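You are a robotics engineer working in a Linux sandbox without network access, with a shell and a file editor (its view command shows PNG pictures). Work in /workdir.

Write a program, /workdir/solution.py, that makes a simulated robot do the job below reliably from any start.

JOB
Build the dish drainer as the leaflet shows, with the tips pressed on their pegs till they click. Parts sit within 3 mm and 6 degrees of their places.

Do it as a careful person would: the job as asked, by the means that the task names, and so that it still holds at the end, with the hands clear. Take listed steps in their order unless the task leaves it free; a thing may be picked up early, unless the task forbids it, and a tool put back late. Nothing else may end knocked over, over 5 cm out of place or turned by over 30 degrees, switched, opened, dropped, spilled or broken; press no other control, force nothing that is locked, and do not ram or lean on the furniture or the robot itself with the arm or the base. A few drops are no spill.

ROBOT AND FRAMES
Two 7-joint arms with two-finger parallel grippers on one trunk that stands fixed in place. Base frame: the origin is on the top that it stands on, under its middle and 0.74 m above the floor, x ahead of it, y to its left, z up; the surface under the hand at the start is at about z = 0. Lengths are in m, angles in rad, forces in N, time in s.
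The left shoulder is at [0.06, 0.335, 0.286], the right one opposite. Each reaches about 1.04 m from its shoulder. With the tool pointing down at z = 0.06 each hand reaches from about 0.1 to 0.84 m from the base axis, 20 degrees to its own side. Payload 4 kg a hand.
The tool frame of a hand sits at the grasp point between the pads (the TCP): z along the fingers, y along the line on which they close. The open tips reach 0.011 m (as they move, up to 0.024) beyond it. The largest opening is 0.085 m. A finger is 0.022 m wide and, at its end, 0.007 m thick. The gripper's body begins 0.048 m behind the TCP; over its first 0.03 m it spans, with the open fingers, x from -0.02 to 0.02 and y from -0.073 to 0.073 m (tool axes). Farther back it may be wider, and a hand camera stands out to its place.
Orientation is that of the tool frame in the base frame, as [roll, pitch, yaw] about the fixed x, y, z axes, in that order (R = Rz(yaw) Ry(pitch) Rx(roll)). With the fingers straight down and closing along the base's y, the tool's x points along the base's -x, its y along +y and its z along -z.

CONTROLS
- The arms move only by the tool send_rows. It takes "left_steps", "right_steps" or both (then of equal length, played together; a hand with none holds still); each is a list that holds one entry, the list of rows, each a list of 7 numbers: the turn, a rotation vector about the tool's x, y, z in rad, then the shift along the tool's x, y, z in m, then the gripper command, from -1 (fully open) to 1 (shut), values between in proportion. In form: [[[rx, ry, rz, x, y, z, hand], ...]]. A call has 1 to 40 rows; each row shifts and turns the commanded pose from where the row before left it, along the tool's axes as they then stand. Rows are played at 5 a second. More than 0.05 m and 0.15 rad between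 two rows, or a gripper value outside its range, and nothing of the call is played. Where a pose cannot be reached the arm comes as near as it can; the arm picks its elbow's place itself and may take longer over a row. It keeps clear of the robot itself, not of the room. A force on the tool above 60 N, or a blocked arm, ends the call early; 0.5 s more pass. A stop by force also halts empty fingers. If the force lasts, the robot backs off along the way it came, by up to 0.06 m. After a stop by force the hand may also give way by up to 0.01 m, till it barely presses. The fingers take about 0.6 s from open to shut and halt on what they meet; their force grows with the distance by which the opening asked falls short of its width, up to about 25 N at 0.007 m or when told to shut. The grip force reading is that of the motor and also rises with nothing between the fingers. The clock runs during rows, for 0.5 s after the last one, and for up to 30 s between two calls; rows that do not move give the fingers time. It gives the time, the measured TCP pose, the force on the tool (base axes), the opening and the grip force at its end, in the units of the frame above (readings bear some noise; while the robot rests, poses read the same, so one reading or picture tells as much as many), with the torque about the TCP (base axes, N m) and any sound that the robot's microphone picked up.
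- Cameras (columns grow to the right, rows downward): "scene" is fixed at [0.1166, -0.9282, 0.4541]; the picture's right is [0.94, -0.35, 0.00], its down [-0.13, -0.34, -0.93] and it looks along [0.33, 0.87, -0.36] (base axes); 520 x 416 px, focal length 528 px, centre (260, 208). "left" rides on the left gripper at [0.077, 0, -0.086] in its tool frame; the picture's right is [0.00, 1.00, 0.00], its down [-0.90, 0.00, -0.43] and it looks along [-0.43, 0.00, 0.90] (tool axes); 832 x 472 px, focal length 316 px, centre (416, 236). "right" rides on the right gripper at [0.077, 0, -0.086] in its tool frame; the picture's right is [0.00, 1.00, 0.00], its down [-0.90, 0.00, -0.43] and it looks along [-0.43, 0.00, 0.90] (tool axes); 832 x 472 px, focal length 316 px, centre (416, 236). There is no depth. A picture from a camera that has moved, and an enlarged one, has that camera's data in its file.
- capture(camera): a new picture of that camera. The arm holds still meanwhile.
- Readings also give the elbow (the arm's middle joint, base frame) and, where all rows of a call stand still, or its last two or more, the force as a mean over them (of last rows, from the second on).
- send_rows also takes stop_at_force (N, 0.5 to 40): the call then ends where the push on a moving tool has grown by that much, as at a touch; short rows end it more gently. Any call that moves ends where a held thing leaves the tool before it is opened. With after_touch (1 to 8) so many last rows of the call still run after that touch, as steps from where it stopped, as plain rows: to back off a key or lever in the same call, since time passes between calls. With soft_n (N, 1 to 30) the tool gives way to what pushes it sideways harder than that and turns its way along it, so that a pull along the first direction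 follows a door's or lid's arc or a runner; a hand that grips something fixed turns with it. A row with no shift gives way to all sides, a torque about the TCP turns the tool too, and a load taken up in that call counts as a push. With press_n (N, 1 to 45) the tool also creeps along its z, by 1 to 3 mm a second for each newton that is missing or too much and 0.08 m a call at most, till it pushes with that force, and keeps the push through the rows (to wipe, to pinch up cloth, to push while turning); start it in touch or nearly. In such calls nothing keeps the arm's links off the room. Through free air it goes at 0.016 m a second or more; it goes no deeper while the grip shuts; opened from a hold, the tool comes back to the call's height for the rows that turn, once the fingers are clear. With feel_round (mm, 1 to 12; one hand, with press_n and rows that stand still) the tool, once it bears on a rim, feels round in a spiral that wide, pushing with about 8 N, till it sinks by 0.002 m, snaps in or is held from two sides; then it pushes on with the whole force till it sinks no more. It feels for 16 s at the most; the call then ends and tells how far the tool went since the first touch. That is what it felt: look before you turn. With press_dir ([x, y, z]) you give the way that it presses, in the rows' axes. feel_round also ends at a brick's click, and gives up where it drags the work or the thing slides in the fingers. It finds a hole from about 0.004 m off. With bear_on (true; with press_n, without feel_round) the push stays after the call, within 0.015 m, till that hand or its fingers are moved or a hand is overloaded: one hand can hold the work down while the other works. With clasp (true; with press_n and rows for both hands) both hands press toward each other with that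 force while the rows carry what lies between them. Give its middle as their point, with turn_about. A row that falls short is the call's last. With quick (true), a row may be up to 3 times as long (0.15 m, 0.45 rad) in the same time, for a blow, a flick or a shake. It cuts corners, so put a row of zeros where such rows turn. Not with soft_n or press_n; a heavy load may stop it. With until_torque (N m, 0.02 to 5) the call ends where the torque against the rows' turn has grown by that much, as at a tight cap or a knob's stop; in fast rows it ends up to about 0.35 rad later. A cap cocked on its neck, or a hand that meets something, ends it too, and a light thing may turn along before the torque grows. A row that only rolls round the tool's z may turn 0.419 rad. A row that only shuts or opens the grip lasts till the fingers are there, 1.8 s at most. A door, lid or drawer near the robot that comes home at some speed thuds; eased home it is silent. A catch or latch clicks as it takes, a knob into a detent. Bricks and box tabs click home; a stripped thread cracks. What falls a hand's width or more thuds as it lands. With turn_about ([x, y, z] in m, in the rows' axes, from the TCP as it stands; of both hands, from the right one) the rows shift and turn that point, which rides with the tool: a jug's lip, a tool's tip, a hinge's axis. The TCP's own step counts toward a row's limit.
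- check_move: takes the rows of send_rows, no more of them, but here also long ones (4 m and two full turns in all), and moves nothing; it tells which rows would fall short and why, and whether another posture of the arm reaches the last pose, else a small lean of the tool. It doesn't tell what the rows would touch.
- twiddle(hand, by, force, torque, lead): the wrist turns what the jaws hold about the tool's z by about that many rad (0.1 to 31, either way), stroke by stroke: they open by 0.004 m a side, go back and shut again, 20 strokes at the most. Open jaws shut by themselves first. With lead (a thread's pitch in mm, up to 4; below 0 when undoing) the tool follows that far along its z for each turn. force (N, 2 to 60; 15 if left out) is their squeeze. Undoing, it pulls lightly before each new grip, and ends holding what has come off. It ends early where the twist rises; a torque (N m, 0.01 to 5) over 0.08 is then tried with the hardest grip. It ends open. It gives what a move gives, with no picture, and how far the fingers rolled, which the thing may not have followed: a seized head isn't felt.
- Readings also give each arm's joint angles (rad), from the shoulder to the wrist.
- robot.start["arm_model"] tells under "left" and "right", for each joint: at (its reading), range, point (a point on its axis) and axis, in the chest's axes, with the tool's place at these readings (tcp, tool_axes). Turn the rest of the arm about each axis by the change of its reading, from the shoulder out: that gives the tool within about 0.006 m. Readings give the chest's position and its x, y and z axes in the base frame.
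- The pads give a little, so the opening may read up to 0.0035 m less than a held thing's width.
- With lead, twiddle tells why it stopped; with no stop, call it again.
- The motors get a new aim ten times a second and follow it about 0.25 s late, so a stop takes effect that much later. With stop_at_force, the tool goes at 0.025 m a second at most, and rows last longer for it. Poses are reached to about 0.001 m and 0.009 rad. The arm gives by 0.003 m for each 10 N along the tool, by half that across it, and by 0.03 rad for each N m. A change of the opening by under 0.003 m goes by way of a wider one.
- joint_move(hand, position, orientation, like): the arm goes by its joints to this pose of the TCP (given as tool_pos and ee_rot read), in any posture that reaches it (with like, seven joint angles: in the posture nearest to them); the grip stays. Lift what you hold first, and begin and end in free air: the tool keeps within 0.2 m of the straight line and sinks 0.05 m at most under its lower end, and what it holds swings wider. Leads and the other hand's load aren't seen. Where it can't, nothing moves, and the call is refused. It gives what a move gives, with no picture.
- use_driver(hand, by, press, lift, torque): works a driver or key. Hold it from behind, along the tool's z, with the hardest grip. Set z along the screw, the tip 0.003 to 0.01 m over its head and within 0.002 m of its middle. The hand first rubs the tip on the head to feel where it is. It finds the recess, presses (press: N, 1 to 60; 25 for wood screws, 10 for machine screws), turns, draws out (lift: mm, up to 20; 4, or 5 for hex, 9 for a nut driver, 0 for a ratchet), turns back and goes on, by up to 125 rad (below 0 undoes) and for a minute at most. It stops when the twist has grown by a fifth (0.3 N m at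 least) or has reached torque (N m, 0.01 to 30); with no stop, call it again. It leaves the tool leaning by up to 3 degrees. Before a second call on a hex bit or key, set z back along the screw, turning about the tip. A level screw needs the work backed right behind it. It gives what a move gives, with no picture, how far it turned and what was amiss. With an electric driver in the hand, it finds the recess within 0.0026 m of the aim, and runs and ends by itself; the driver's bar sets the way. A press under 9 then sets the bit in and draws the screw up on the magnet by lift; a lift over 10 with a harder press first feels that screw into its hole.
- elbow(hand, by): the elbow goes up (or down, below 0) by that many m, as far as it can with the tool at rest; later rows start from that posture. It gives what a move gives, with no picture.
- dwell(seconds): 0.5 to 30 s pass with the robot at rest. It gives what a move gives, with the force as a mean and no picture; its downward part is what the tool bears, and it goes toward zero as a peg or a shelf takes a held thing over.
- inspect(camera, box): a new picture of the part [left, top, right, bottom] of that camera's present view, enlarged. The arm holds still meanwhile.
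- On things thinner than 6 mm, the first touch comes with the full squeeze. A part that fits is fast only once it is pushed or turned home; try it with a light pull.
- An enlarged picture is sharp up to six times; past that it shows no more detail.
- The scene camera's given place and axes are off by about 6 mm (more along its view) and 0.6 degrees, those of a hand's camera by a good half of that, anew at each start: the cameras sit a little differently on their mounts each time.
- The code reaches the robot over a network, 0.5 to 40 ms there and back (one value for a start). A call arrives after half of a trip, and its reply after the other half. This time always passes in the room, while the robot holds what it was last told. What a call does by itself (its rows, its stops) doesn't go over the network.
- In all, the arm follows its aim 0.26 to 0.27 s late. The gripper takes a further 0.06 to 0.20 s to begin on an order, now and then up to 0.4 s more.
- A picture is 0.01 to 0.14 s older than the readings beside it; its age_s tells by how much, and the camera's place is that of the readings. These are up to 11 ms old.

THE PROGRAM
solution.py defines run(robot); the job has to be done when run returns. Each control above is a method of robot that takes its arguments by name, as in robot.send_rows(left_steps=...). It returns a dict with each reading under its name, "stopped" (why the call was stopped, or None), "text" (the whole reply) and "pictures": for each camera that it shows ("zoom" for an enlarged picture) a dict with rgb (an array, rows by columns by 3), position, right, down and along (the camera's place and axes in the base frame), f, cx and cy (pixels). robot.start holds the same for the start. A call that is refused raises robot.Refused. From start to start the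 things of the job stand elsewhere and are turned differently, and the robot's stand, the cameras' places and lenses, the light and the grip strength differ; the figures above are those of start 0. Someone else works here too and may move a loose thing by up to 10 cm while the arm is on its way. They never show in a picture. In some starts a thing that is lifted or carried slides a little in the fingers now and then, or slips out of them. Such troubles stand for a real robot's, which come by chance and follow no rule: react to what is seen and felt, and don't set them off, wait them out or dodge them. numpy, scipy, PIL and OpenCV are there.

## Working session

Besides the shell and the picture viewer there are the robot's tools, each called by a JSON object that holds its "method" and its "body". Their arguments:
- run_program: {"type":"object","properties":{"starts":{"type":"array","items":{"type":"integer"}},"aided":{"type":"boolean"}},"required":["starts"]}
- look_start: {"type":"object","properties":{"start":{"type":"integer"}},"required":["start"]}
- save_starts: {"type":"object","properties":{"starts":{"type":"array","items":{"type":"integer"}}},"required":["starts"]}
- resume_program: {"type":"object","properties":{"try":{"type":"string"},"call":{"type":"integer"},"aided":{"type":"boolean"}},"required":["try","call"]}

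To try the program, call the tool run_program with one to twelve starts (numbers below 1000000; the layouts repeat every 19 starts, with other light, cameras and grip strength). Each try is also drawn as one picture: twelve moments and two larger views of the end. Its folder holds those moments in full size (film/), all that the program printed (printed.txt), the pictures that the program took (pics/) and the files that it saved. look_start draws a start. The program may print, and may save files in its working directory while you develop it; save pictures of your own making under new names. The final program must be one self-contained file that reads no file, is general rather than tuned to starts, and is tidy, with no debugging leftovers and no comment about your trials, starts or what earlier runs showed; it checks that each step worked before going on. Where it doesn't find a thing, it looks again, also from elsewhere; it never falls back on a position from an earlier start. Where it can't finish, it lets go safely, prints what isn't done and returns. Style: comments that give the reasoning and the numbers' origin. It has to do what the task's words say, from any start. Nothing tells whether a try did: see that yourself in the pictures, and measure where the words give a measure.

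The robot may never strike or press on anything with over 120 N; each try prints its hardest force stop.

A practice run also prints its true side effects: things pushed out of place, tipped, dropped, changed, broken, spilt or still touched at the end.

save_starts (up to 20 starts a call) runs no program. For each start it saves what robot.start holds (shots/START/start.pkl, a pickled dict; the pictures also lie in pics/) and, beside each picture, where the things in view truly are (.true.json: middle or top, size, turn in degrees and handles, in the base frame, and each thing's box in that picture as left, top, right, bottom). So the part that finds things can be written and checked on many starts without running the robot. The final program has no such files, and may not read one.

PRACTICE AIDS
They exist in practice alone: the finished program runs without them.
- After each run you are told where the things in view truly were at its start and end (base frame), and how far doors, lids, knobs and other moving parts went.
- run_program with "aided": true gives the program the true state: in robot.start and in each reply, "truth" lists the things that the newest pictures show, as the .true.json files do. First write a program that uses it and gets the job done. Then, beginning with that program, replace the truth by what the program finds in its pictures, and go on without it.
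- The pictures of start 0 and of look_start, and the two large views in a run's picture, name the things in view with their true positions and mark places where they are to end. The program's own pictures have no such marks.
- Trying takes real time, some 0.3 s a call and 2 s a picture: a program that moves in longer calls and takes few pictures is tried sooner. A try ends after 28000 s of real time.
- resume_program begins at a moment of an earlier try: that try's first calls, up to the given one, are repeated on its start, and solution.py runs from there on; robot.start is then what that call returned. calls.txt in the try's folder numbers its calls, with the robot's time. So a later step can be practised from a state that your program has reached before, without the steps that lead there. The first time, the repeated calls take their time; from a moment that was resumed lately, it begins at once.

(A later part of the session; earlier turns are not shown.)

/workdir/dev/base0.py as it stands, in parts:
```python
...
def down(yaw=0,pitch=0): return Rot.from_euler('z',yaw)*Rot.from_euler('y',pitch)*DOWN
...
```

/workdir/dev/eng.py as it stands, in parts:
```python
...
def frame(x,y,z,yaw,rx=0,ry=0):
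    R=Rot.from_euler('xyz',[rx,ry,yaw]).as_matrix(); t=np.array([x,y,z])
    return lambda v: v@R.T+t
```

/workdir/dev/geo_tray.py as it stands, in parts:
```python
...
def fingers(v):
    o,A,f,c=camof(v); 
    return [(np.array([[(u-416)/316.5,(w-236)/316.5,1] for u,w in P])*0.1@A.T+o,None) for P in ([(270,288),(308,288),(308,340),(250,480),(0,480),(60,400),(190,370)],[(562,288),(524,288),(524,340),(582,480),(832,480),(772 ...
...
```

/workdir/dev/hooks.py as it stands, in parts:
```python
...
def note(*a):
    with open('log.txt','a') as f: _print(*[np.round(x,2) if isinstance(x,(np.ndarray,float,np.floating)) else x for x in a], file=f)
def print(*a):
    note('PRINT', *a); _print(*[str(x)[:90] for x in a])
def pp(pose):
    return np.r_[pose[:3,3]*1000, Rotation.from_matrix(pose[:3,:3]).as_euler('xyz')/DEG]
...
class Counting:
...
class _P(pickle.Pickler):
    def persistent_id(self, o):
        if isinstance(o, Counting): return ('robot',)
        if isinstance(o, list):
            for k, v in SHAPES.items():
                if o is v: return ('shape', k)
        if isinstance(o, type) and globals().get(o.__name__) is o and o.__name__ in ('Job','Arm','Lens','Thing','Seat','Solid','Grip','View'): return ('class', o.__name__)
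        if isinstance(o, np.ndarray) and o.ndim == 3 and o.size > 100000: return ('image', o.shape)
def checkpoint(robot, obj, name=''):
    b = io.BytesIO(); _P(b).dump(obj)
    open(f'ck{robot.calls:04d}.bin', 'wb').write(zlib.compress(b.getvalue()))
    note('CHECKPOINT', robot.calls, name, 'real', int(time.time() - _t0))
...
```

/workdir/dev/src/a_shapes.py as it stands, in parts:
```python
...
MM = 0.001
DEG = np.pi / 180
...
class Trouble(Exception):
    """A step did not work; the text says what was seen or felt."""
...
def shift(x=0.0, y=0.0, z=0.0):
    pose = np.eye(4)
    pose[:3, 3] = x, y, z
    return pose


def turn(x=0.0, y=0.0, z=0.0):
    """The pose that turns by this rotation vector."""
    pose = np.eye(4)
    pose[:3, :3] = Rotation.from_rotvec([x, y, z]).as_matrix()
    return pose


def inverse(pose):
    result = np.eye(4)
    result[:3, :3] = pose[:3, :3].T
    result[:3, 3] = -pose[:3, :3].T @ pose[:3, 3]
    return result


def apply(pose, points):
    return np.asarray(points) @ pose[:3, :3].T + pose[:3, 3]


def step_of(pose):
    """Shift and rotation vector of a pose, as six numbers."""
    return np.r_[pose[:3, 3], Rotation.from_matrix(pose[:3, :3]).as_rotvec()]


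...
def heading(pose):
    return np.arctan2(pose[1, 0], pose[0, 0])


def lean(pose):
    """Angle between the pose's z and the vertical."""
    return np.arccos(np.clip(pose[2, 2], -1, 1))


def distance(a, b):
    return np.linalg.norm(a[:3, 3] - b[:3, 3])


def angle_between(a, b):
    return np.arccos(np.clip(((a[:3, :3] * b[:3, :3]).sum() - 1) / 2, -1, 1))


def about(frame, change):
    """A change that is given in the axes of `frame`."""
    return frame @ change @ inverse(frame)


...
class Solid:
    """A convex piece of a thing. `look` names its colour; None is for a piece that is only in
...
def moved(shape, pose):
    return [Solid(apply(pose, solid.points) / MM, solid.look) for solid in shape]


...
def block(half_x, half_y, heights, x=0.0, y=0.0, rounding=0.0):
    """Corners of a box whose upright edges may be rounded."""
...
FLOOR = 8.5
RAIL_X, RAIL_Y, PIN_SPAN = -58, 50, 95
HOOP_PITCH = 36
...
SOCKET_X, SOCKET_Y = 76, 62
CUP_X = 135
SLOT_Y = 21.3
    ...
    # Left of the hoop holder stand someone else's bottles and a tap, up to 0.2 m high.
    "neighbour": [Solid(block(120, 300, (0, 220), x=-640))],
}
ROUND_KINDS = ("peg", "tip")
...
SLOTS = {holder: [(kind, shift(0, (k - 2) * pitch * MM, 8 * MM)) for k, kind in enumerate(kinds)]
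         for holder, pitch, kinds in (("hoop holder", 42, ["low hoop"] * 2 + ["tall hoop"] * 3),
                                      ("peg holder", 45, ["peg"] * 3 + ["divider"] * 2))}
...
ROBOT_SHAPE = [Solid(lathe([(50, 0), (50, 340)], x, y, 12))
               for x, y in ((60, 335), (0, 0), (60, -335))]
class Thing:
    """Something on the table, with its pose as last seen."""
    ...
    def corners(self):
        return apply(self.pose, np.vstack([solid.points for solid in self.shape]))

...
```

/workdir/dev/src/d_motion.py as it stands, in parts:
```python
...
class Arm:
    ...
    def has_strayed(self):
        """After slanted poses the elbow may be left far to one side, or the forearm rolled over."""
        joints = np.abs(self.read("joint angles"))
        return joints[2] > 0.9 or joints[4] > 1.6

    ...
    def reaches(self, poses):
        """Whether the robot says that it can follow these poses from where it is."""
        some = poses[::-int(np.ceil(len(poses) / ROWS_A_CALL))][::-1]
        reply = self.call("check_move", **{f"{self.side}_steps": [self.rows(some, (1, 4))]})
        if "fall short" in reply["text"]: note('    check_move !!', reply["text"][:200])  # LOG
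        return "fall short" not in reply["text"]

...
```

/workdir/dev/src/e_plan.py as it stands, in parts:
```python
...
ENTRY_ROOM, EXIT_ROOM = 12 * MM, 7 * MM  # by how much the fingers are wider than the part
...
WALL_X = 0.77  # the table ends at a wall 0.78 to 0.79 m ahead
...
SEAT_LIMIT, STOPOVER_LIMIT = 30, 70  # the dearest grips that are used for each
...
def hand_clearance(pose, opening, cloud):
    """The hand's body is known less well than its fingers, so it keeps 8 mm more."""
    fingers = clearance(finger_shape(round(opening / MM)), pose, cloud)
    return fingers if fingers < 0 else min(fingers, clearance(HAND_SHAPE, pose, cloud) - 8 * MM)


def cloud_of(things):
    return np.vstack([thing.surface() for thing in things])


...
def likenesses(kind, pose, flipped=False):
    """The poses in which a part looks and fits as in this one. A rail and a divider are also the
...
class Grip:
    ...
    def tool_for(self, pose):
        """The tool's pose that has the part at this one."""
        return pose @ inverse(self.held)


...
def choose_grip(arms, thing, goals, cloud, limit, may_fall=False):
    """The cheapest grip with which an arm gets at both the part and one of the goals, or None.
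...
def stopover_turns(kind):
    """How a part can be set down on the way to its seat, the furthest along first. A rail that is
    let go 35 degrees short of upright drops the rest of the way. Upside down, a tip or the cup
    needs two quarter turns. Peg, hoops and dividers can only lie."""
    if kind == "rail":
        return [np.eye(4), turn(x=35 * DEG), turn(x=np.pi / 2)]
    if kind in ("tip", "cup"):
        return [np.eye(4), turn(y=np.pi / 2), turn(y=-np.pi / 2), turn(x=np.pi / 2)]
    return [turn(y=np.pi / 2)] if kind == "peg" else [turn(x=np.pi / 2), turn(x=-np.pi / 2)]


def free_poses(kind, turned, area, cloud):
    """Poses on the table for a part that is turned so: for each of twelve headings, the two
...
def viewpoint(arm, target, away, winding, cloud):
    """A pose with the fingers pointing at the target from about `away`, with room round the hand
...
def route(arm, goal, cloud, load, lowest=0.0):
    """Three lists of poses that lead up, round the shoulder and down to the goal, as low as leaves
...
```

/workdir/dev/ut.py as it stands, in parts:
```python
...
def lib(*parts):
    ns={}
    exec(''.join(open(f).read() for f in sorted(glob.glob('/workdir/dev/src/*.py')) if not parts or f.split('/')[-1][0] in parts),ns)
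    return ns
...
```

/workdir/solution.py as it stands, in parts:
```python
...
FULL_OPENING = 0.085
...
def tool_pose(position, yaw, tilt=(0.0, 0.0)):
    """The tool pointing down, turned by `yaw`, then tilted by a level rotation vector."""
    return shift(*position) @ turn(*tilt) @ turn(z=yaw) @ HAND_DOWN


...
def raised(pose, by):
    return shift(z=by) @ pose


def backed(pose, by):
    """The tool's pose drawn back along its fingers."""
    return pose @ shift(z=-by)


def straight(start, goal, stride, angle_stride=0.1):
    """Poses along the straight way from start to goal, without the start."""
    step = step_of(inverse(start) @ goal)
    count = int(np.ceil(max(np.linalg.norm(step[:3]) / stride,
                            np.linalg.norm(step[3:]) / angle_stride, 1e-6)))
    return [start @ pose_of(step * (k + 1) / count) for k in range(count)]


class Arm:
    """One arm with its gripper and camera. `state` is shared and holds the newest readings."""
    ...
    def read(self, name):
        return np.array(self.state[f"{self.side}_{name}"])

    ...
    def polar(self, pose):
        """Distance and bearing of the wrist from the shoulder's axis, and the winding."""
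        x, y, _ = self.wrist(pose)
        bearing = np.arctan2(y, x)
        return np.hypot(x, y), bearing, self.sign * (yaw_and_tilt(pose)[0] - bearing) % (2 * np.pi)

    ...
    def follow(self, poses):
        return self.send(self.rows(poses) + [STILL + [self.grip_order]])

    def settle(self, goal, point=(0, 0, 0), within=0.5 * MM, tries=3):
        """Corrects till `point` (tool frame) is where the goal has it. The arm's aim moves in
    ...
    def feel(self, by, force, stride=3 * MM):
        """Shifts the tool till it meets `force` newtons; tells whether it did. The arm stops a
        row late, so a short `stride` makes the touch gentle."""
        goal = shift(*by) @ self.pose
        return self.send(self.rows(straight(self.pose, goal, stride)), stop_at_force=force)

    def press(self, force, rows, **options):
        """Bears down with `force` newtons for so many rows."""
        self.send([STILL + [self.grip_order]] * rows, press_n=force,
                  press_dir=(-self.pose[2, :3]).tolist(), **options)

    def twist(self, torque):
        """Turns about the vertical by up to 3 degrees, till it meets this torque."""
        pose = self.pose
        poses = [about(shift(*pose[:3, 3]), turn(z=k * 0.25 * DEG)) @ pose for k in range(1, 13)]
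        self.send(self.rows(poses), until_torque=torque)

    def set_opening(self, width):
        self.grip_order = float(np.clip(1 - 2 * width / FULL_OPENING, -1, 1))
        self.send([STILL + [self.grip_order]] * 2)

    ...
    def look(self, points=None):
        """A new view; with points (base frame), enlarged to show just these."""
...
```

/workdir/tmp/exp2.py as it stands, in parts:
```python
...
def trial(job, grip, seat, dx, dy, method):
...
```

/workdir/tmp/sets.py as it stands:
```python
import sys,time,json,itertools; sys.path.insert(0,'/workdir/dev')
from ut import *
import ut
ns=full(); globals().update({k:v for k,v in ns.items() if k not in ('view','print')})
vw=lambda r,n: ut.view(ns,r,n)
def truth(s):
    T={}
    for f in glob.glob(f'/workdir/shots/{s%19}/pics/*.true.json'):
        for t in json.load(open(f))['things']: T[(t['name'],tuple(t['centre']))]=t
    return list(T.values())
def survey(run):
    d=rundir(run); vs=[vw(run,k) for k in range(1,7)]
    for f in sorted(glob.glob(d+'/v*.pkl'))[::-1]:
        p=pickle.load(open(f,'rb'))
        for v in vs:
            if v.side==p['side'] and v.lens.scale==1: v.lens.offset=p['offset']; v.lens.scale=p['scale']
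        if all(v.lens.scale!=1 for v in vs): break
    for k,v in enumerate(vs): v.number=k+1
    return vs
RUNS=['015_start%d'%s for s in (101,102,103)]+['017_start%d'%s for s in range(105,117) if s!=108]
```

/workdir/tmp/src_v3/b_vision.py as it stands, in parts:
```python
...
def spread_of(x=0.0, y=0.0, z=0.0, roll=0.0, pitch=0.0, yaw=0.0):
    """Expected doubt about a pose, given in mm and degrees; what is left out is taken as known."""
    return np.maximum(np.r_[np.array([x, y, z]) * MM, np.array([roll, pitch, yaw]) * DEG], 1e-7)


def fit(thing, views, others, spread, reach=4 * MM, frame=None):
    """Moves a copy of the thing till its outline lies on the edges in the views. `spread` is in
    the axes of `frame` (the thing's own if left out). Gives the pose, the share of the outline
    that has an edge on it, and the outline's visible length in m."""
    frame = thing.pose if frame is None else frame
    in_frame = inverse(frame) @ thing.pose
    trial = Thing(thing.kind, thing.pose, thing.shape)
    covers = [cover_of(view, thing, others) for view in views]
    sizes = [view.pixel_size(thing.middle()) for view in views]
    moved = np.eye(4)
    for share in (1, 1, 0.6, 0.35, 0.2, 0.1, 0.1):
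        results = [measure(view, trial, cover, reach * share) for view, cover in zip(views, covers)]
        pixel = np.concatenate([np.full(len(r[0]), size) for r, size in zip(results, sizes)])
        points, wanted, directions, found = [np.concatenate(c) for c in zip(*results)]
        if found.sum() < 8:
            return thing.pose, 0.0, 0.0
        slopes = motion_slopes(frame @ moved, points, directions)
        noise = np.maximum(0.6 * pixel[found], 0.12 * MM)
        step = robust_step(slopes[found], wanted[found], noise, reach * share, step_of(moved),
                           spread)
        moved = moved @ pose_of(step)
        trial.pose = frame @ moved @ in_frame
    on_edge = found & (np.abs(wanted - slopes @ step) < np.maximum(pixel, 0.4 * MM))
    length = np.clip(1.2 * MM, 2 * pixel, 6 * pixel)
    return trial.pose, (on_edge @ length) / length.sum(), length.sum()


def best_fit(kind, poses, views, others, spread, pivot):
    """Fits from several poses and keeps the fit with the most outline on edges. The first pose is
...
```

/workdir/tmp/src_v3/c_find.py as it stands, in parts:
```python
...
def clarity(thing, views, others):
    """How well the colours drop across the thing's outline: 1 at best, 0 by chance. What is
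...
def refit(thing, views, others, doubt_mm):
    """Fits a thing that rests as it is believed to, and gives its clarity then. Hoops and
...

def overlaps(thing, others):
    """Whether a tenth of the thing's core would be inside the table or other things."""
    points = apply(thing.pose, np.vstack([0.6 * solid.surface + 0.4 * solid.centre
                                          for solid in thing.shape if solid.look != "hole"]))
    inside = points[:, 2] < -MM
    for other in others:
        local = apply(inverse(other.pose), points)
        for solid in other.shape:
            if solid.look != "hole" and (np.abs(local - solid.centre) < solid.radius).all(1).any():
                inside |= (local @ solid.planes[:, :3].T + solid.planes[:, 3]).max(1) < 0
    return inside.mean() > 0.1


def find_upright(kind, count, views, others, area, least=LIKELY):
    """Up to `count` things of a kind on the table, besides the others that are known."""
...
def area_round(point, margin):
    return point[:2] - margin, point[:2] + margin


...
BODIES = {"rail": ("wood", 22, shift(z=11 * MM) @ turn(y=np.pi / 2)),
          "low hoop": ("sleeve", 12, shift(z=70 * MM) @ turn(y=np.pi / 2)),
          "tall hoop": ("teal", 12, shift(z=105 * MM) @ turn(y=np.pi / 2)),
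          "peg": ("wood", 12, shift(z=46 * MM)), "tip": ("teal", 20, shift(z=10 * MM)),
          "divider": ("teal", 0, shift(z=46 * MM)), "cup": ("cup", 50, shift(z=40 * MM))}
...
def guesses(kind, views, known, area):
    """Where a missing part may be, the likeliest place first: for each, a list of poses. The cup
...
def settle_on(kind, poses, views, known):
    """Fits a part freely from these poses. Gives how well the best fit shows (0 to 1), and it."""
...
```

```bash
cd /workdir; rm dev/src/f_job.py; python - <<'P'
def sub(f,a,b):
    p='/workdir/dev/src/'+f; s=open(p).read(); assert s.count(a)==1,(f,a,s.count(a)); open(p,'w').write(s.replace(a,b))
sub('a_shapes.py','[Solid(block(120, 300, (0, 220), x=-640))]','[Solid(block(300, 120, (0, 220), y=640))]')
sub('e_plan.py','return [turn(y=np.pi / 2)] if kind == "peg"','return [turn(y=-np.pi / 2)] if kind == "peg"')
sub('b_vision.py','''        if found.sum() < 8:
            return thing.pose, 0.0, 0.0
''','''        length = np.clip(1.2 * MM, 2 * pixel, 6 * pixel)
        if found.sum() < 8:
            return thing.pose, 0.0, length.sum()
''')
sub('b_vision.py','''    length = np.clip(1.2 * MM, 2 * pixel, 6 * pixel)
    return trial.pose''','''    return trial.pose''')
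sub('c_find.py','''def overlaps(thing, others):''','''def is_gone(thing, views, others):
    """Whether the views show that a thing is not at its pose. For one that is, the share of its
    outline on edges and its clarity add up to over 1.1. Under 25 mm of outline tell nothing."""
    others = [other for other in others if other is not thing]
    pose, share, length = fit(thing, views, others, spread_of(1.5, 1.5, 0.5, 1, 1, 1))
    value = share + clarity(Thing(thing.kind, pose), views, others)
    note('    there?', pp(inverse(thing.pose) @ pose), share, value - share, length, views[0].number, '!!' if value < 1.1 else '')  # LOG
    return length > 0.025 and value < 1


def overlaps(thing, others):''')
P
cat > dev/src/f_bench.py <<'P'
# ---------------------------------------------------------------------------------------------
# The drainer's seats, and what is known of the table
# ---------------------------------------------------------------------------------------------

HOLE_DEPTH = 22
TIP_BORE = 14.4


class Seat:
    """A place in the drainer. `depth` is how far its part sinks from the first touch till home."""

    def __init__(self, name, kind, depth_mm, offset, on=()):
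        self.name, self.kind, self.depth = name, kind, depth_mm * MM
        self.offset = offset
        self.on = on  # the seats whose parts carry this one; the tray if there are none
        self.part = None
        self.clicked = False
        self.done = False

    def bases(self, tray):
        return [seat.part for seat in self.on] or [tray]

    def pose(self, tray):
        if len(self.on) < 2:
            return self.bases(tray)[0].pose @ self.offset
        a, b = [(nearest_like("rail", rail.pose, tray.pose) @ self.offset)[:3, 3]
                for rail in self.bases(tray)]
        return shift(*(a + b) / 2) @ turn(z=np.arctan2(b[1] - a[1], b[0] - a[0]))


def leaflet_seats():
    """The seats in the leaflet's order. Each hoop goes in while one of its sides is still free."""
    def at(x=0.0, y=0.0, z=0.0, yaw=0.0):
        return shift(x * MM, y * MM, z * MM) @ turn(z=yaw * DEG)

    rails = [Seat(f"rail {k + 1}", "rail", 29 - FLOOR, at(RAIL_X, s * RAIL_Y, FLOOR))
             for k, s in enumerate((1, -1))]
    hoops = [Seat(f"hoop {k + 3}", "low hoop" if k > 0 else "tall hoop", HOLE_DEPTH,
                  at(k * HOOP_PITCH, 0, 22 - HOLE_DEPTH), rails) for k in (1, 0, -1, -2, 2)]
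    pegs = [Seat(f"peg {k + 1}", "peg", 30 - FLOOR, at(SOCKET_X, s * SOCKET_Y, FLOOR))
            for k, s in enumerate((1, 0, -1))]
    tips = [Seat(f"tip {k + 1}", "tip", TIP_BORE, at(z=100 - TIP_BORE), [peg])
            for k, peg in enumerate(pegs)]
    cup = Seat("cup", "cup", 20 - FLOOR, at(CUP_X, 0, FLOOR, 90))
    dividers = [Seat(f"divider {k + 1}", "divider", 76.5, at(s * SLOT_Y, 0, 3, 90), [cup])
                for k, s in enumerate((1, -1))]
    return rails + hoops + pegs + tips + [cup] + dividers


def nearest_like(kind, goal, pose):
    """Of the poses that are as good as `goal` for such a part, the one nearest to `pose`."""
    angle = heading(inverse(goal) @ pose)
    return goal @ turn(z=angle if kind in ROUND_KINDS else np.round(angle / np.pi) * np.pi)


def box_round(pose, half_x, half_y, heights):
    return apply(pose, block(half_x, half_y, heights) * MM)


def camera_down(x, y, height, yaw):
    """The tool's pose with its camera at this place, looking straight down."""
    pose = tool_pose([0, 0, 0], yaw) @ turn(y=np.arctan2(0.43, 0.90))
    return shift(*(np.array([x, y, height]) - apply(pose, [0.077, 0, -0.086]))) @ pose


# Camera places (x, y, winding in degrees), 0.47 m up, that together show the whole table, and a
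# second set for what the first leaves hidden.
SURVEYS = [{"left": [(0.38, 0.30, 270), (0.38, 0.36, 90), (0.38, 0.08, 90)],
            "right": [(0.38, -0.50, 270), (0.38, -0.38, 90), (0.38, -0.12, 90)]},
           {"left": [(0.52, 0.35, 180), (0.30, 0.15, 120), (0.50, 0.10, 90)],
            "right": [(0.55, -0.45, 180), (0.30, -0.55, 120), (0.28, -0.15, 120), (0.52, -0.2, 90)]}]
ON_THE_TABLE = {"rail": 2, "cup": 1, "tip": 3}
EMPTY = 1.2 * MM  # the thinnest thing held, the cup's wall, reads 2.6 mm


class Bench:
    """The arms and the things round them: moves among these, and looks that keep track of them."""

    def __init__(self, robot):
        self.state = dict(robot.start)
        self.arms = [Arm(robot, self.state, side) for side in ("left", "right")]
        self.seats = leaflet_seats()
        self.area = (np.array([0.03, -0.75]), np.array([WALL_X, 0.55]))
        self.tray = None
        self.tray_for = {}  # where each arm found it
        self.fixtures = [Thing("robot", np.eye(4), ROBOT_SHAPE)]
        self.loose = []
        self.astray = None  # a part that has to be looked for, at the pose where it last was
        self.working = None
        self.grip = None  # while a part is held

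    def drainer(self):
        return [thing for thing in [self.tray] + [seat.part for seat in self.seats] if thing]

    def things(self, but=None):
        return [thing for thing in self.drainer() + self.loose + self.fixtures if thing is not but]

    def shift_drainer(self, change):
        for thing in self.drainer():
            thing.pose = change @ thing.pose

    def lose(self, thing, text):
        """Notes that a part has to be looked for, and gives the trouble to raise."""
        self.loose.remove(thing)
        self.astray = thing
        return Trouble(text)

    # Getting about

    def check_hold(self):
        grip = self.grip
        if grip:
            grip.thing.pose = grip.arm.pose @ grip.held
            if grip.arm.opening < EMPTY:
                note('  DROPPED !!', pp(grip.thing.pose), grip.arm.opening, self.state['clock'])  # LOG
                self.grip = None
                raise self.lose(grip.thing, "it slipped out of the fingers")

    def move(self, arm, poses):
        stopped = arm.follow(poses)
        if stopped:
            arm.follow([])  # the fingers need a moment to show whether they are empty
        self.check_hold()
        if stopped:
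            raise Trouble(f"the {arm.side} arm was stopped on its way: {stopped}")

    def go(self, arm, goal):
        """Takes the hand to a pose, over all that is on the table."""
        grip = self.grip if self.grip and self.grip.arm is arm else None
        load = moved(grip.thing.shape, grip.held) if grip else ()
        cloud = cloud_of(self.things(grip and grip.thing))
        way = sum(route(arm, goal, cloud, load), [])
        if (arm.has_strayed() and not grip) or not arm.reaches(way):
            # A move by the joints may sink by 0.05 m; from 0.33 m it still clears the leaflet.
            note('    by joints !!', arm.read('joint angles'))  # LOG
            rise, _, way = route(arm, goal, cloud, load, 0.33)
            self.move(arm, rise)
            arm.unfold(way[0])
        self.move(arm, way)
        if distance(arm.pose, goal) > 8 * MM or angle_between(arm.pose, goal) > 3 * DEG:
            arm.failed.append(goal)
            raise Trouble(f"the {arm.side} arm fell short of its pose")

    def rest_pose(self, arm):
        return camera_down(0.36, arm.sign * 0.42, 0.47, arm.sign * np.pi / 2)

    def take_over(self, arm):
        """Clears the other arm away. The arms disagree by a millimetre or two about where the
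        tray is, so the drainer is shifted to where this one found it."""
        if self.working not in (None, arm):
            self.go(self.working, self.rest_pose(self.working))
            if len(self.tray_for) == 2:
                self.shift_drainer(self.tray_for[arm] @ inverse(self.tray_for[self.working]))
        self.working = arm

    def unfold(self):
        for arm in self.arms:
            arm.follow(straight(arm.pose, raised(arm.pose, max(0.40 - arm.pose[2, 3], 0)), 0.04))
        for arm in sorted(self.arms, key=lambda arm: -abs(arm.pose[1, 3])):
            arm.unfold(self.rest_pose(arm))

    # Looking

    def survey(self, spots):
        views = []
        for arm in sorted(self.arms, key=lambda arm: self.working not in (None, arm)):
            self.take_over(arm)
            arm.set_opening(FULL_OPENING)
            for x, y, winding in spots[arm.side]:
                self.go(arm, camera_down(x, y, 0.47, arm.sign * winding * DEG))
                views.append(arm.look())
        return views

    def look_from(self, target, away, windings, points=None):
        """The working arm's views of a target, one for each winding that it has room for."""
        arm, views = self.working, []
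        for winding in windings:
            cloud = cloud_of(self.things(self.grip and self.grip.thing))
            pose = viewpoint(arm, target, away, winding, cloud)
            if pose is not None:
                self.go(arm, pose)
                views.append(arm.look(points))
        return views

    def look_round(self, target, away, points=None):
        """Views of a target from three sides, by an arm that is near it."""
        if not self.grip:
            if self.working.sign * target[1] < -0.08:
                self.take_over(next(arm for arm in self.arms if arm is not self.working))
            self.working.set_opening(FULL_OPENING)
        wound = self.working.polar(self.working.pose)[2] > np.pi
        return self.look_from(target, away, (60, 180, 300)[::-1 if wound else 1], points)

    def calibrate(self, arm):
        """Looks at the tray from four sides and two heights, since errors of the camera's mount
        turn with the hand and errors of its aim grow with the distance."""
        self.take_over(arm)
        views = []
        for winding, height, x, half in ((60, 0.25, 0, 175), (140, 0.11, 90, 80),
                                         (220, 0.25, 0, 175), (300, 0.11, 90, 80)):
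            middle = self.tray.pose @ shift(x * MM)
            views += self.look_from(middle[:3, 3], height, [winding],
                                    box_round(middle, half, 80, (20,)))
        share = calibrate(arm.lens, self.tray, views, self.things())
        note('calibrated', arm.side, len(views), share, pp(self.tray.pose), step_of(arm.lens.offset) * 1000, arm.lens.scale * 100)  # LOG
        self.tray_for[arm] = self.tray.pose
        return share > 0.6

    def take_stock(self, views):
        """Finds the holders and the parts that are not known yet; tells whether all are now. The
        large things come first, so that no bit of them is taken for a small one."""
        def count(kind):
            return sum(thing.kind == kind for thing in self.things())

        for holder in [holder for holder in SLOTS if not count(holder)]:
            for full in find_upright("full " + holder, 1, views, self.things(), self.area):
                parts = [Thing(kind, full.pose @ slot) for kind, slot in SLOTS[holder]]
                self.fixtures.append(Thing(holder, full.pose))
                self.loose += parts
                for part in parts:
                    refit(part, views, self.things(), 3)
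        for kind, wanted in ON_THE_TABLE.items():
            if count(kind) < wanted:
                self.loose += find_upright(kind, wanted - count(kind), views, self.things(), self.area)
        return len(self.loose) == len(self.seats)

    def get_bearings(self):
        self.unfold()
        views = []
        for spots in SURVEYS:
            views += self.survey(spots)
            # The dark tray and the pale leaflet stand out less from the table than the parts do.
            trays = find_upright("tray and rim", 1, views, self.things(), self.area, 0.28)
            if trays:
                break
        else:
            raise Trouble("the tray was not found")
        self.tray = Thing("tray", trays[0].pose)
        x, y, _ = self.tray.pose[:3, 3]
        # This table ends 0.58 m right of the tray; the neighbour's things begin 0.55 m left of it.
        self.area = (np.array([0.03, y - 0.6]), np.array([WALL_X, y + 0.52]))
        self.fixtures.append(Thing("neighbour", shift(x, y)))
        self.fixtures += find_upright("leaflet", 1, views, self.things(), self.area, 0.2)
        for arm in self.arms[::-1]:
            if not (self.calibrate(arm) or self.calibrate(arm)):
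                raise Trouble(f"the {arm.side} camera's pictures of the tray don't agree")
        if not self.take_stock(views):
            self.take_stock(views + self.survey(SURVEYS[1]))

    def follow_drainer(self, view):
        """Follows the drainer if it was pushed a little; tells whether it may be there still."""
        to_tray = inverse(self.tray.pose)
        whole = Thing("drainer", self.tray.pose, [
            solid for thing in self.drainer() for solid in moved(thing.shape, to_tray @ thing.pose)
            if solid.stuff != "steel"])
        others = [thing for thing in self.things() if thing not in self.drainer()]
        pose, share, length = fit(whole, [view], others, spread_of(3, 3, yaw=1), 5 * MM)
        note('  drainer', (pp(pose) - pp(whole.pose))[[0, 1, 5]], share, length, '!!' if share < 0.45 else '')  # LOG
        if share > 0.4:
            self.shift_drainer(pose @ to_tray)
        return share > 0.4 or length < 0.15

    def find_drainer_again(self):
        place = self.tray.pose[:3, 3]
        views = self.look_round(place, 0.3)
        others = [thing for thing in self.things() if thing not in self.drainer()]
        for tray in find_upright("tray and rim", 1, views, others, area_round(place, 0.15), 0.28):
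            self.shift_drainer(nearest_like("tray", tray.pose, self.tray.pose) @ inverse(self.tray.pose))
        for view in views:
            self.follow_drainer(view)

    def pin_down(self, kind, poses):
        """Looks closely at a place where a part may lie, and gives the part if it does."""
        middle = apply(poses[0], BODIES[kind][2][:3, 3])
        size = np.linalg.norm(Thing(kind, poses[0]).corners() - middle, axis=1).max()
        half = size / MM + 15
        views = self.look_round(middle, 0.09 + size, box_round(shift(*middle), half, half, (-half, half)))
        if len(views) < 2:
            return None
        closer = guesses(kind, views, self.things(), area_round(middle, size + 0.02))
        value, thing = settle_on(kind, closer[0] if closer else poses, views, self.things())
        thing.pose = max(likenesses(kind, thing.pose, True), key=lambda pose: pose[2, 2].round(3))
        return thing if value > 0.55 else None

    def search(self, kind, place):
        """Looks for a part that may lie any way: round a place, then over the whole table."""
        self.astray = None
        place = np.r_[np.clip(place[:2], *self.area), 0]
        views = self.look_round(place, 0.3)
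        area = np.clip(area_round(place, 0.25), *self.area)
        for spots in [None] + SURVEYS:
            if spots:
                views, area = views + self.survey(spots), self.area
            for poses in guesses(kind, views, self.things(), area):
                thing = self.pin_down(kind, poses)
                if thing:
                    self.loose.append(thing)
                    return
        raise Trouble(f"the {kind} that is missing was not found")
P
cat > dev/src/g_job.py <<'P'
# ---------------------------------------------------------------------------------------------
# The job
# ---------------------------------------------------------------------------------------------

ATTEMPTS = 10
WELL_PLACED, TOLERANCE = 2.3 * MM, 3 * MM  # a part that is further off than the first is set right
# The aim is good to about a millimetre. If it misses twice, it is shifted by this much (mm).
NUDGES = [(0, 0), (0, 0), (0, 1), (0, -1), (1, 0), (-1, 0)]


class Job(Bench):
    # Taking a part and letting it go

    def reach_in(self, grip, goal):
        """Brings the open fingers round a part, by feel for the last 32 mm."""
        arm = grip.arm
        self.move(arm, straight(arm.pose, backed(goal, 0.032), 0.02))
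        arm.settle(backed(goal, 0.032), within=0.8 * MM)
        arm.feel(goal[:3, 3] - arm.pose[:3, 3], 6)
        if distance(arm.pose, goal) > 4 * MM:
            note('  blocked !!', (arm.pose - goal)[:3, 3] * 1000)  # LOG
            arm.failed.append(goal)
            raise self.lose(grip.thing, "the fingers met something on their way to it")

    def shut(self, grip, goal):
        arm = grip.arm
        if grip.site.flat:
            arm.feel([0, 0, -3 * MM], 2, MM)
        arm.set_opening(0)
        note('  closed', arm.opening * 1000, arm.read('grip_force'), arm.read('force'), (arm.pose - goal)[:3, 3] * 1000)  # LOG
        if arm.opening < EMPTY or abs(arm.opening - grip.site.width) > 3.5 * MM:
            arm.set_opening(grip.opening)
            raise self.lose(grip.thing, "the fingers did not shut on it")
        # The pads square the part up and centre it; along them it stays where it was.
        grip.held = shift(*(inverse(arm.pose) @ goal)[:3, 3] * [1, 0, 1]) @ grip.held
        self.grip = grip

    def take(self, grip):
        """Grips a part and lifts it. Someone may move it meanwhile, so it is looked at from close
        by and once more between the fingers."""
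        arm, thing = grip.arm, grip.thing
        note('  grip', arm.side, 'cost', grip.cost, 'site', grip.site.frame[:3, 3] * 1000, grip.opening * 1000, grip.short * 1000, pp(grip.tool_for(grip.start)), pp(grip.tool_for(grip.goal)), self.state['clock'])  # LOG
        thing.pose = grip.start
        self.take_over(arm)
        arm.set_opening(grip.opening)
        self.go(arm, backed(grip.tool_for(thing.pose), 0.07))
        view = arm.look(thing.corners())
        refit(thing, [view], self.things(), 6)
        note('  pre-pick', pp(inverse(grip.start) @ thing.pose))  # LOG
        if is_gone(thing, [view], self.things()):
            raise self.lose(thing, "it is not where it was")
        grip.start, goal = thing.pose, grip.tool_for(thing.pose)
        if hand_clearance(goal, grip.opening, cloud_of(self.things(thing))) < -MM:
            raise Trouble("the hand has no room there")
        self.reach_in(grip, goal)
        if is_gone(thing, [arm.look(thing.corners())], self.things()):
            raise self.lose(thing, "it is not between the fingers")
        self.shut(grip, goal)
        stuck = arm.feel([0, 0, 0.035], 20, 5 * MM)
        self.move(arm, [])
        if stuck:
            arm.failed.append(goal)
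            self.let_go()
            raise self.lose(thing, "it is caught on something")

    def let_go(self):
        grip, self.grip = self.grip, None
        arm = grip.arm
        grip.thing.pose = arm.pose @ grip.held
        arm.set_opening(grip.site.width + EXIT_ROOM)
        self.move(arm, straight(arm.pose, backed(arm.pose, 0.07), 0.015))

    def measure_held(self, view, search):
        """Finds the part in the fingers. Between flat pads it can slide and pitch; it can also
        roll on a hoop's round sleeve or in a small pinch. `search` is for when it may have done
        so. Gives the share of its outline that lies on edges."""
        grip = self.grip
        thing, pads = grip.thing, grip.site.frame
        believed = view.tool @ grip.held
        loose = thing.kind.endswith("hoop") or grip.site.flat
        rolls = (0, -4, 4, -8, 8, -13, 13) if loose and thing.kind != "peg" else (0,)
        starts = [believed] + [believed @ shift(z=-3 * MM) @ about(pads, turn(roll * DEG, pitch * DEG))
                               for roll in rolls for pitch in (0, -8, 8) if search]
        spread = spread_of(2, 0.7, 2, 3 if loose else 0.7, 3.5, 1.5 if grip.site.flat else 0.7)
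        thing.pose, share, length = best_fit(thing.kind, starts, [view], self.things(thing),
                                             spread * (1 if search else 0.6), pads)
        change = step_of(inverse(believed @ pads) @ thing.pose @ pads)  # LOG
        note('  held', change * [1e3, 1e3, 1e3, 57.3, 57.3, 57.3], share, length, view.number, '!!' if np.abs(change / spread_of(2, 2, 2, 2.5, 2.5, 2.5)).max() > 1 else '')  # LOG
        grip.held = inverse(view.tool) @ thing.pose
        return share

    def sink(self, goal, height, force, stride):
        """Lowers the part to `height` over where the tool's pose `goal` has it, or till it meets
        something. Gives how far over that place it then is."""
        grip = self.grip
        foot = grip.held[:3, 3]

        def gap():
            return apply(grip.arm.pose, foot)[2] - apply(goal, foot)[2]

        if gap() > height:
            grip.arm.feel([0, 0, height - gap()], force, stride)
            self.check_hold()
        note('  sink', round(height * 1000), force, '->', (apply(grip.arm.pose, foot) - apply(goal, foot)) * 1000, grip.arm.read('force'))  # LOG
        return gap()

    def set_down(self, pose, short=0.0):
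        """Puts the held part down at a pose outside the drainer. It may tip or roll there, so it
        has to be looked for afterwards."""
        grip = self.grip
        self.go(grip.arm, raised(grip.tool_for(pose), 0.04))
        self.measure_held(grip.arm.look(), True)
        goal = grip.tool_for(pose)
        grip.arm.settle(raised(goal, 0.03), grip.held[:3, 3])
        self.sink(goal, short or -2 * MM, 3, 2 * MM)
        self.lose(grip.thing, "")
        self.let_go()

    # Putting it in

    def home_for(self, seat, thing):
        return nearest_like(seat.kind, seat.pose(self.tray), thing.pose)

    def aim(self, seat, nudge):
        """Measures the part in the fingers and its seat in one enlarged picture, so that the
        errors of arm and camera cancel, and puts the part 4 mm over the seat's mouth. Gives the
        tool's pose with the part at home."""
        grip = self.grip
        arm, thing = grip.arm, grip.thing
        for _ in range(3):
            home = self.home_for(seat, thing)
            before = grip.tool_for(home)
            view = arm.look(np.vstack([thing.corners(), Thing(thing.kind, home).corners(),
                                       box_round(home, 45, 45, (20,))]))
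            if self.measure_held(view, False) < 0.7:
                self.measure_held(view, True)
            for base in seat.bases(self.tray):
                pose, share, length = fit(base, [view], self.things(), spread_of(1.5, 1.5, yaw=0.4),
                                          2.5 * MM, shift(*home[:3, 3]))
                note('  base', base.kind, (pp(pose) - pp(base.pose))[[0, 1, 5]], share, length)  # LOG
                if share > 0.6:
                    base.pose = pose
            goal = grip.tool_for(self.home_for(seat, thing))
            aside = shift(*home[:3, :2] @ nudge * MM)
            arm.settle(aside @ raised(goal, seat.depth + 0.004), grip.held[:3, 3])
            self.check_hold()
            if distance(goal, before) < 2 * MM:
                break
        return goal

    def enter(self, seat, goal):
        """Tells whether the part went 5 mm into its seat."""
        inside = seat.depth - 5 * MM
        if self.sink(goal, inside, 3, 1.2 * MM) < inside + 1.5 * MM:
            return True
        note('  on the rim !!')  # LOG
        if seat.kind.endswith("hoop") or self.grip.site.flat:
            # Feeling round would turn it in the fingers; a little more push may slide it in.
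            return self.sink(goal, inside, 6, 1.2 * MM) < inside + 1.5 * MM
        self.grip.arm.press(3, 2, feel_round=3)
        return self.sink(goal, inside, 3, 1.2 * MM) < inside + 2.5 * MM

    def push_home(self, seat, goal):
        """Brings a part that has entered its seat down. Tells whether it may be let go."""
        grip = self.grip
        arm = grip.arm
        if seat.kind == "tip":
            # Lifting a tip that is on would draw the peg out, so it is let go in any case.
            arm.heard = ""
            for force in (4, 10, 14, 18, 24):
                if "snap" not in arm.heard:
                    self.sink(goal, -8 * MM if force > 4 else 0, force, 2 * MM)
            seat.clicked = "snap" in arm.heard
            return True
        if grip.short:
            return self.sink(goal, grip.short, 4, 1.5 * MM) < seat.depth - 6 * MM
        # The arm drifts sideways under load, so the last bit is taken slowly and lightly.
        for _ in range(3):
            if self.sink(goal, 3 * MM, 5, 2.5 * MM) < 4.5 * MM \
                    and self.sink(goal, -2 * MM, 2.5, 1 * MM) < 2.5 * MM:
                break
            note('  stuck !!')  # LOG
            arm.press(4, 6, soft_n=1.5)
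        else:
            return False
        if seat.kind.endswith("hoop") and not grip.site.flat:
            # The holes' play lets a hoop lean by 4 degrees. A slight twist lays its legs along
            # the holes' walls, and it then stays upright.
            arm.twist(0.12)
        return True

    def place(self, seat):
        grip = self.grip
        arm = grip.arm
        for attempt, nudge in enumerate(NUDGES):
            over = raised(grip.tool_for(nearest_like(seat.kind, seat.pose(self.tray), grip.goal)),
                          seat.depth + 0.04)
            if attempt == 0 or distance(arm.pose, over) > 0.03:
                self.go(arm, over)
            view = arm.look()
            self.measure_held(view, True)
            if not self.follow_drainer(view) and attempt % 2 == 0:
                self.find_drainer_again()
                continue
            over = raised(grip.tool_for(self.home_for(seat, grip.thing)), seat.depth + 0.008)
            self.move(arm, straight(arm.pose, over, 0.012, 0.05))
            goal = self.aim(seat, nudge)
            if self.enter(seat, goal) and self.push_home(seat, goal):
                return
            note('  again !!')  # LOG
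            height = goal[2, 3] + seat.depth + 0.03 - arm.pose[2, 3]
            self.move(arm, straight(arm.pose, raised(arm.pose, height), 0.005))
        arm.failed.append(over)
        raise Trouble("it does not go in")

    # Checking it

    def misfit(self, seat, thing, views):
        """Finds a part in its seat and gives how far its middle is from its place, or None if the
        views show that it isn't there."""
        home = self.home_for(seat, thing)
        pivot = shift(z=seat.depth / 2)
        hoop = thing.kind.endswith("hoop")
        starts = [home @ about(pivot, turn(x=roll * DEG)) for roll in ((0, -3, 3) if hoop else (0,))]
        spread = spread_of(1, 1, 0.7, 2, 1, 0 if thing.kind in ROUND_KINDS else 2)
        pose, share, length = best_fit(thing.kind, starts + [thing.pose], views, self.things(thing),
                                       spread, pivot)
        seen = Thing(thing.kind, pose)
        miss = np.linalg.norm(seen.middle() - Thing(thing.kind, home).middle())
        note('  placed', seat.name, pp(inverse(home) @ pose), 'miss', miss * 1000, share, length, '!!' if miss > WELL_PLACED else '')  # LOG
        if is_gone(seen, views, self.things(thing)):
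            return None
        # A part that sits well stands level, whatever tilt the fit has left.
        thing.pose = pose if hoop or miss > WELL_PLACED else shift(*(pose - home)[:2, 3]) @ home
        return miss

    def correct(self, seat, thing):
        """Takes hold of a part that stands badly in its seat and pushes it home again. The fingers
        come upright, halfway between where it is and where it belongs."""
        home = self.home_for(seat, thing)
        upright = Thing(thing.kind, raised(home, max(thing.pose[2, 3] - home[2, 3], 0)))
        grip = choose_grip(self.arms, upright, [home], cloud_of(self.things(thing)), 8)
        if grip is None:
            note('  no grip to correct !!')  # LOG
            return False
        arm, grip.thing = grip.arm, thing
        note('  correcting', arm.side, grip.cost, grip.opening)  # LOG
        pinch = apply(grip.start, grip.site.frame[:3, 3])
        aside = (apply(thing.pose @ inverse(upright.pose), pinch) - pinch) * [0.5, 0.5, 1]
        pick = shift(*aside) @ grip.tool_for(grip.start)
        self.take_over(arm)
        arm.set_opening(grip.opening)
        self.go(arm, backed(pick, 0.05))
        self.reach_in(grip, pick)
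        self.shut(grip, pick)
        self.check_hold()
        goal = grip.tool_for(self.home_for(seat, thing))
        arm.settle(raised(goal, max(arm.pose[2, 3] - goal[2, 3], 2 * MM)))
        self.push_home(seat, goal)
        self.let_go()
        return True

    def finish(self, seat, thing, views, felt_home):
        """Checks a part that is in its seat and sets it right. One view hardly tells a part's
        height, so that has to have been felt."""
        miss = 0.0
        for attempt in range(4):
            if seat.clicked:
                thing.pose, miss = seat.pose(self.tray), 0.0
                break
            miss = self.misfit(seat, thing, views or [self.working.look(thing.corners())])
            if miss is None:
                raise self.lose(thing, "it is not in its seat")
            good = miss < WELL_PLACED and felt_home and seat.kind != "tip"
            if good or attempt == 3 or not self.correct(seat, thing):
                break
            views, felt_home = None, True
        self.loose.remove(thing)
        seat.part = thing
        seat.done = miss < TOLERANCE and (seat.clicked or seat.kind != "tip")

    # Choosing what to do next

    def is_in(self, seat, thing):
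        x, y, z = (thing.pose - seat.pose(self.tray))[:3, 3]
        return lean(thing.pose) < 12 * DEG and np.hypot(x, y) < 6 * MM and z < seat.depth - 4 * MM

    def seat_grip(self, seat, thing, cloud, limit=SEAT_LIMIT):
        homes = likenesses(seat.kind, seat.pose(self.tray))
        return choose_grip(self.arms, thing, homes, cloud, limit, may_fall=seat.depth > 0.02)

    def stopover_grip(self, seat, thing):
        """A grip that sets a part down on a free spot, from where it can be taken further."""
        cloud = cloud_of(self.things(thing))
        for turned in stopover_turns(thing.kind):
            goals = free_poses(thing.kind, turned, self.area, cloud)
            halfway = thing.kind in ON_THE_TABLE and lean(turned) > 0.1
            for _ in range(8):
                grip = choose_grip(self.arms, thing, goals, cloud, STOPOVER_LIMIT, may_fall=True)
                if grip is None:
                    break
                if halfway or self.seat_grip(seat, Thing(thing.kind, grip.goal), cloud):
                    return grip
                goals = [goal for goal in goals if goal is not grip.goal]
        return None

    def next_grip(self, seat, parts):
        """The best grip on one of the parts, and whether it leads straight to the seat. A part
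        that has fallen over or onto the tray comes first, since it may be in the way."""
        fallen = [thing for thing in parts if lean(thing.pose) > 15 * DEG or (
            np.abs(apply(inverse(self.tray.pose), thing.middle())[:2]) < (0.18, 0.105)).all()]
        for group in (fallen, [thing for thing in parts if thing not in fallen]):
            best = None
            for thing in group:
                best = self.seat_grip(seat, thing, cloud_of(self.things(thing)),
                                      best.cost if best else SEAT_LIMIT) or best
            if best:
                return best, True
            for thing in group:
                best = self.stopover_grip(seat, thing)
                if best:
                    return best, False
        raise Trouble("there is none that a hand can get at")

    def advance(self, seat):
        """Does the next thing that brings a part nearer to the seat."""
        if self.grip:
            self.set_down(self.grip.start)
        if self.astray:
            self.search(self.astray.kind, self.astray.middle())
        if not any(thing.kind == seat.kind for thing in self.loose):
            self.search(seat.kind, self.tray.middle())
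        parts = [thing for thing in self.loose if thing.kind == seat.kind]
        for thing in parts:
            if self.is_in(seat, thing):
                views = self.look_round(thing.middle(), 0.14, thing.corners())
                return self.finish(seat, thing, views, True)
        grip, direct = self.next_grip(seat, parts)
        self.take(grip)
        if not direct:
            return self.set_down(grip.goal, grip.short)
        self.place(seat)
        self.let_go()
        return self.finish(seat, grip.thing, None, not grip.short)

    def fill(self, seat):
        for _ in range(ATTEMPTS):
            try:
                if not seat.part:
                    self.advance(seat)
            except Trouble as trouble:
                print(f"{seat.name}: {trouble}")
                arm = self.working
                if not self.grip and arm.pose[2, 3] < 0.15:
                    arm.follow(straight(arm.pose, backed(arm.pose, 0.05), 0.015))
                checkpoint(self.working.robot, self, 'trouble')  # LOG

    def inspect(self):
        """Later work may have shifted a part, so all are looked at again at the end. The tips are
        known to be on by their clicks."""
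        views = self.look_round(self.tray.middle(), 0.24, box_round(self.tray.pose, 175, 100, (0, 115)))
        for view in views:
            self.follow_drainer(view)
        for seat in self.seats:
            if seat.part and not seat.clicked:
                miss = self.misfit(seat, seat.part, views)
                if miss is None or miss > TOLERANCE:
                    self.loose.append(seat.part)
                    seat.part, seat.done = None, False
                    self.fill(seat)

    def stand_clear(self):
        """Lets go of what may still be held, once it bears on something, and parks the hand."""
        if self.grip:
            self.grip.arm.feel([0, 0, -self.grip.arm.pose[2, 3]], 3)
            self.let_go()
        if self.working:
            self.go(self.working, self.rest_pose(self.working))

    def build(self):
        self.get_bearings()
        for seat in self.seats:
            checkpoint(self.working.robot, self, seat.name)  # LOG
            note(seat.name)  # LOG
            if all(base.part for base in seat.on):
                self.fill(seat)
        if self.grip:
            self.set_down(self.grip.start)
        checkpoint(self.working.robot, self, 'inspect')  # LOG
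        self.inspect()


def run(robot):
    robot = Counting(robot)  # LOG
    job = Job(robot)
    for step in (job.build, job.stand_clear):
        try:
            step()
        except Trouble as trouble:
            print(trouble)
    undone = [seat.name for seat in job.seats if not seat.done]
    print(f"Not done: {', '.join(undone)}." if undone else "The drainer is built.")
P
sed -i "s/('Job','Arm','Lens','Thing','Seat','Solid','Grip','View')/('Job','Arm','Lens','Thing','Seat','Solid','Grip','View','Site')/" dev/hooks.py
dev/build.sh; python -m pyflakes solution.py 2>&1 | head
```

```text
python3.13: No module named pyflakes
```

```bash
cd /workdir; cat > tmp/world.py <<'P'
from sets import *
import os
class Fake:
    Refused=Exception
    def __init__(s,n): s.start=pickle.load(open(f'/workdir/shots/{n%19}/start.pkl','rb'))
def world(run):
    s=int(run[-3:]); job=Job(Fake(s)); f=f'/workdir/tmp/world{s}.pkl'
    if not os.path.exists(f):
        vs=survey(run)
        tray=find_upright('tray and rim',1,vs,job.things(),job.area,.28)[0]; job.tray=Thing('tray',tray.pose); x,y,_=tray.pose[:3,3]
        job.area=(np.array([0.03, y - 0.6]), np.array([WALL_X, y + 0.52])); job.fixtures.append(Thing('neighbour',shift(x,y)))
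        job.fixtures+=find_upright('leaflet',1,vs,job.things(),job.area,.2); print(job.take_stock(vs))
        pickle.dump((job.tray.pose,job.area,[(t.kind,t.pose) for t in job.fixtures[1:]],[(t.kind,t.pose) for t in job.loose]),open(f,'wb'))
        job=Job(Fake(s))
    tp,job.area,fx,lo=pickle.load(open(f,'rb')); job.tray=Thing('tray',tp); job.fixtures+=[Thing(*a) for a in fx]; job.loose=[Thing(*a) for a in lo]
    return job
def desc(g):
    if not g: return None
    a=g.tool_for(g.start); b=g.tool_for(g.goal)
    return '%s c%.1f site%s op%d sh%d sl %d/%d'%(g.arm.side[0],g.cost,(g.site.frame[:3,3]*1000).round().astype(int).tolist(),g.opening*1000,g.short*1000,180-lean(a)/DEG,180-lean(b)/DEG)
if __name__=='__main__':
    for r in sys.argv[1:]:
        job=world([x for x in RUNS if x.endswith(r)][0]); out=[]; t0=time.time()
        for seat in job.seats:
            g,d=job.next_grip(seat,[t for t in job.loose if t.kind==seat.kind])
            if g.cost>3 or not d: out.append((seat.name,desc(g),d))
            job.loose.remove(g.thing); g.thing.pose=g.goal; seat.part=g.thing
        print(r,round(time.time()-t0),out)
P
cd tmp; (python world.py 101 103 106 109 111 113 115 > a.txt 2>&1 &  python world.py 102 105 107 110 112 114 116 > b.txt 2>&1; wait); grep -v "found\|^True" a.txt b.txt | cut -c1-400
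```

```text
a.txt:101 7 [('tip 3', 'r c3.2 site[0, 0, 12] op33 sh0 sl 30/30', True)]
a.txt:103 8 [('tip 3', 'r c3.2 site[0, 0, 12] op33 sh0 sl 30/30', True)]
a.txt:106 11 [('rail 2', 'r c5.9 site[-72, 0, 14] op34 sh0 sl 30/29', True)]
a.txt:109 7 []
a.txt:111 6 []
a.txt:113 8 []
a.txt:115 6 []
b.txt:102 9 [('hoop 4', 'l c5.1 site[0, 0, 70] op24 sh0 sl 45/45', True), ('hoop 5', 'l c3.4 site[0, 0, 70] op24 sh0 sl 30/30', True)]
b.txt:105 9 [('rail 2', 'r c6.1 site[-72, 0, 14] op34 sh0 sl 29/29', True)]
b.txt:107 7 []
b.txt:110 8 [('rail 2', 'l c3.1 site[0, 0, 14] op34 sh0 sl 30/29', True)]
b.txt:112 6 []
b.txt:114 8 [('rail 2', 'l c3.8 site[-18, 0, 14] op34 sh0 sl 30/29', True), ('tip 3', 'r c3.3 site[0, 0, 12] op33 sh0 sl 30/30', True)]
b.txt:116 6 [('tip 3', 'r c3.4 site[0, 0, 12] op33 sh0 sl 30/30', True)]
```

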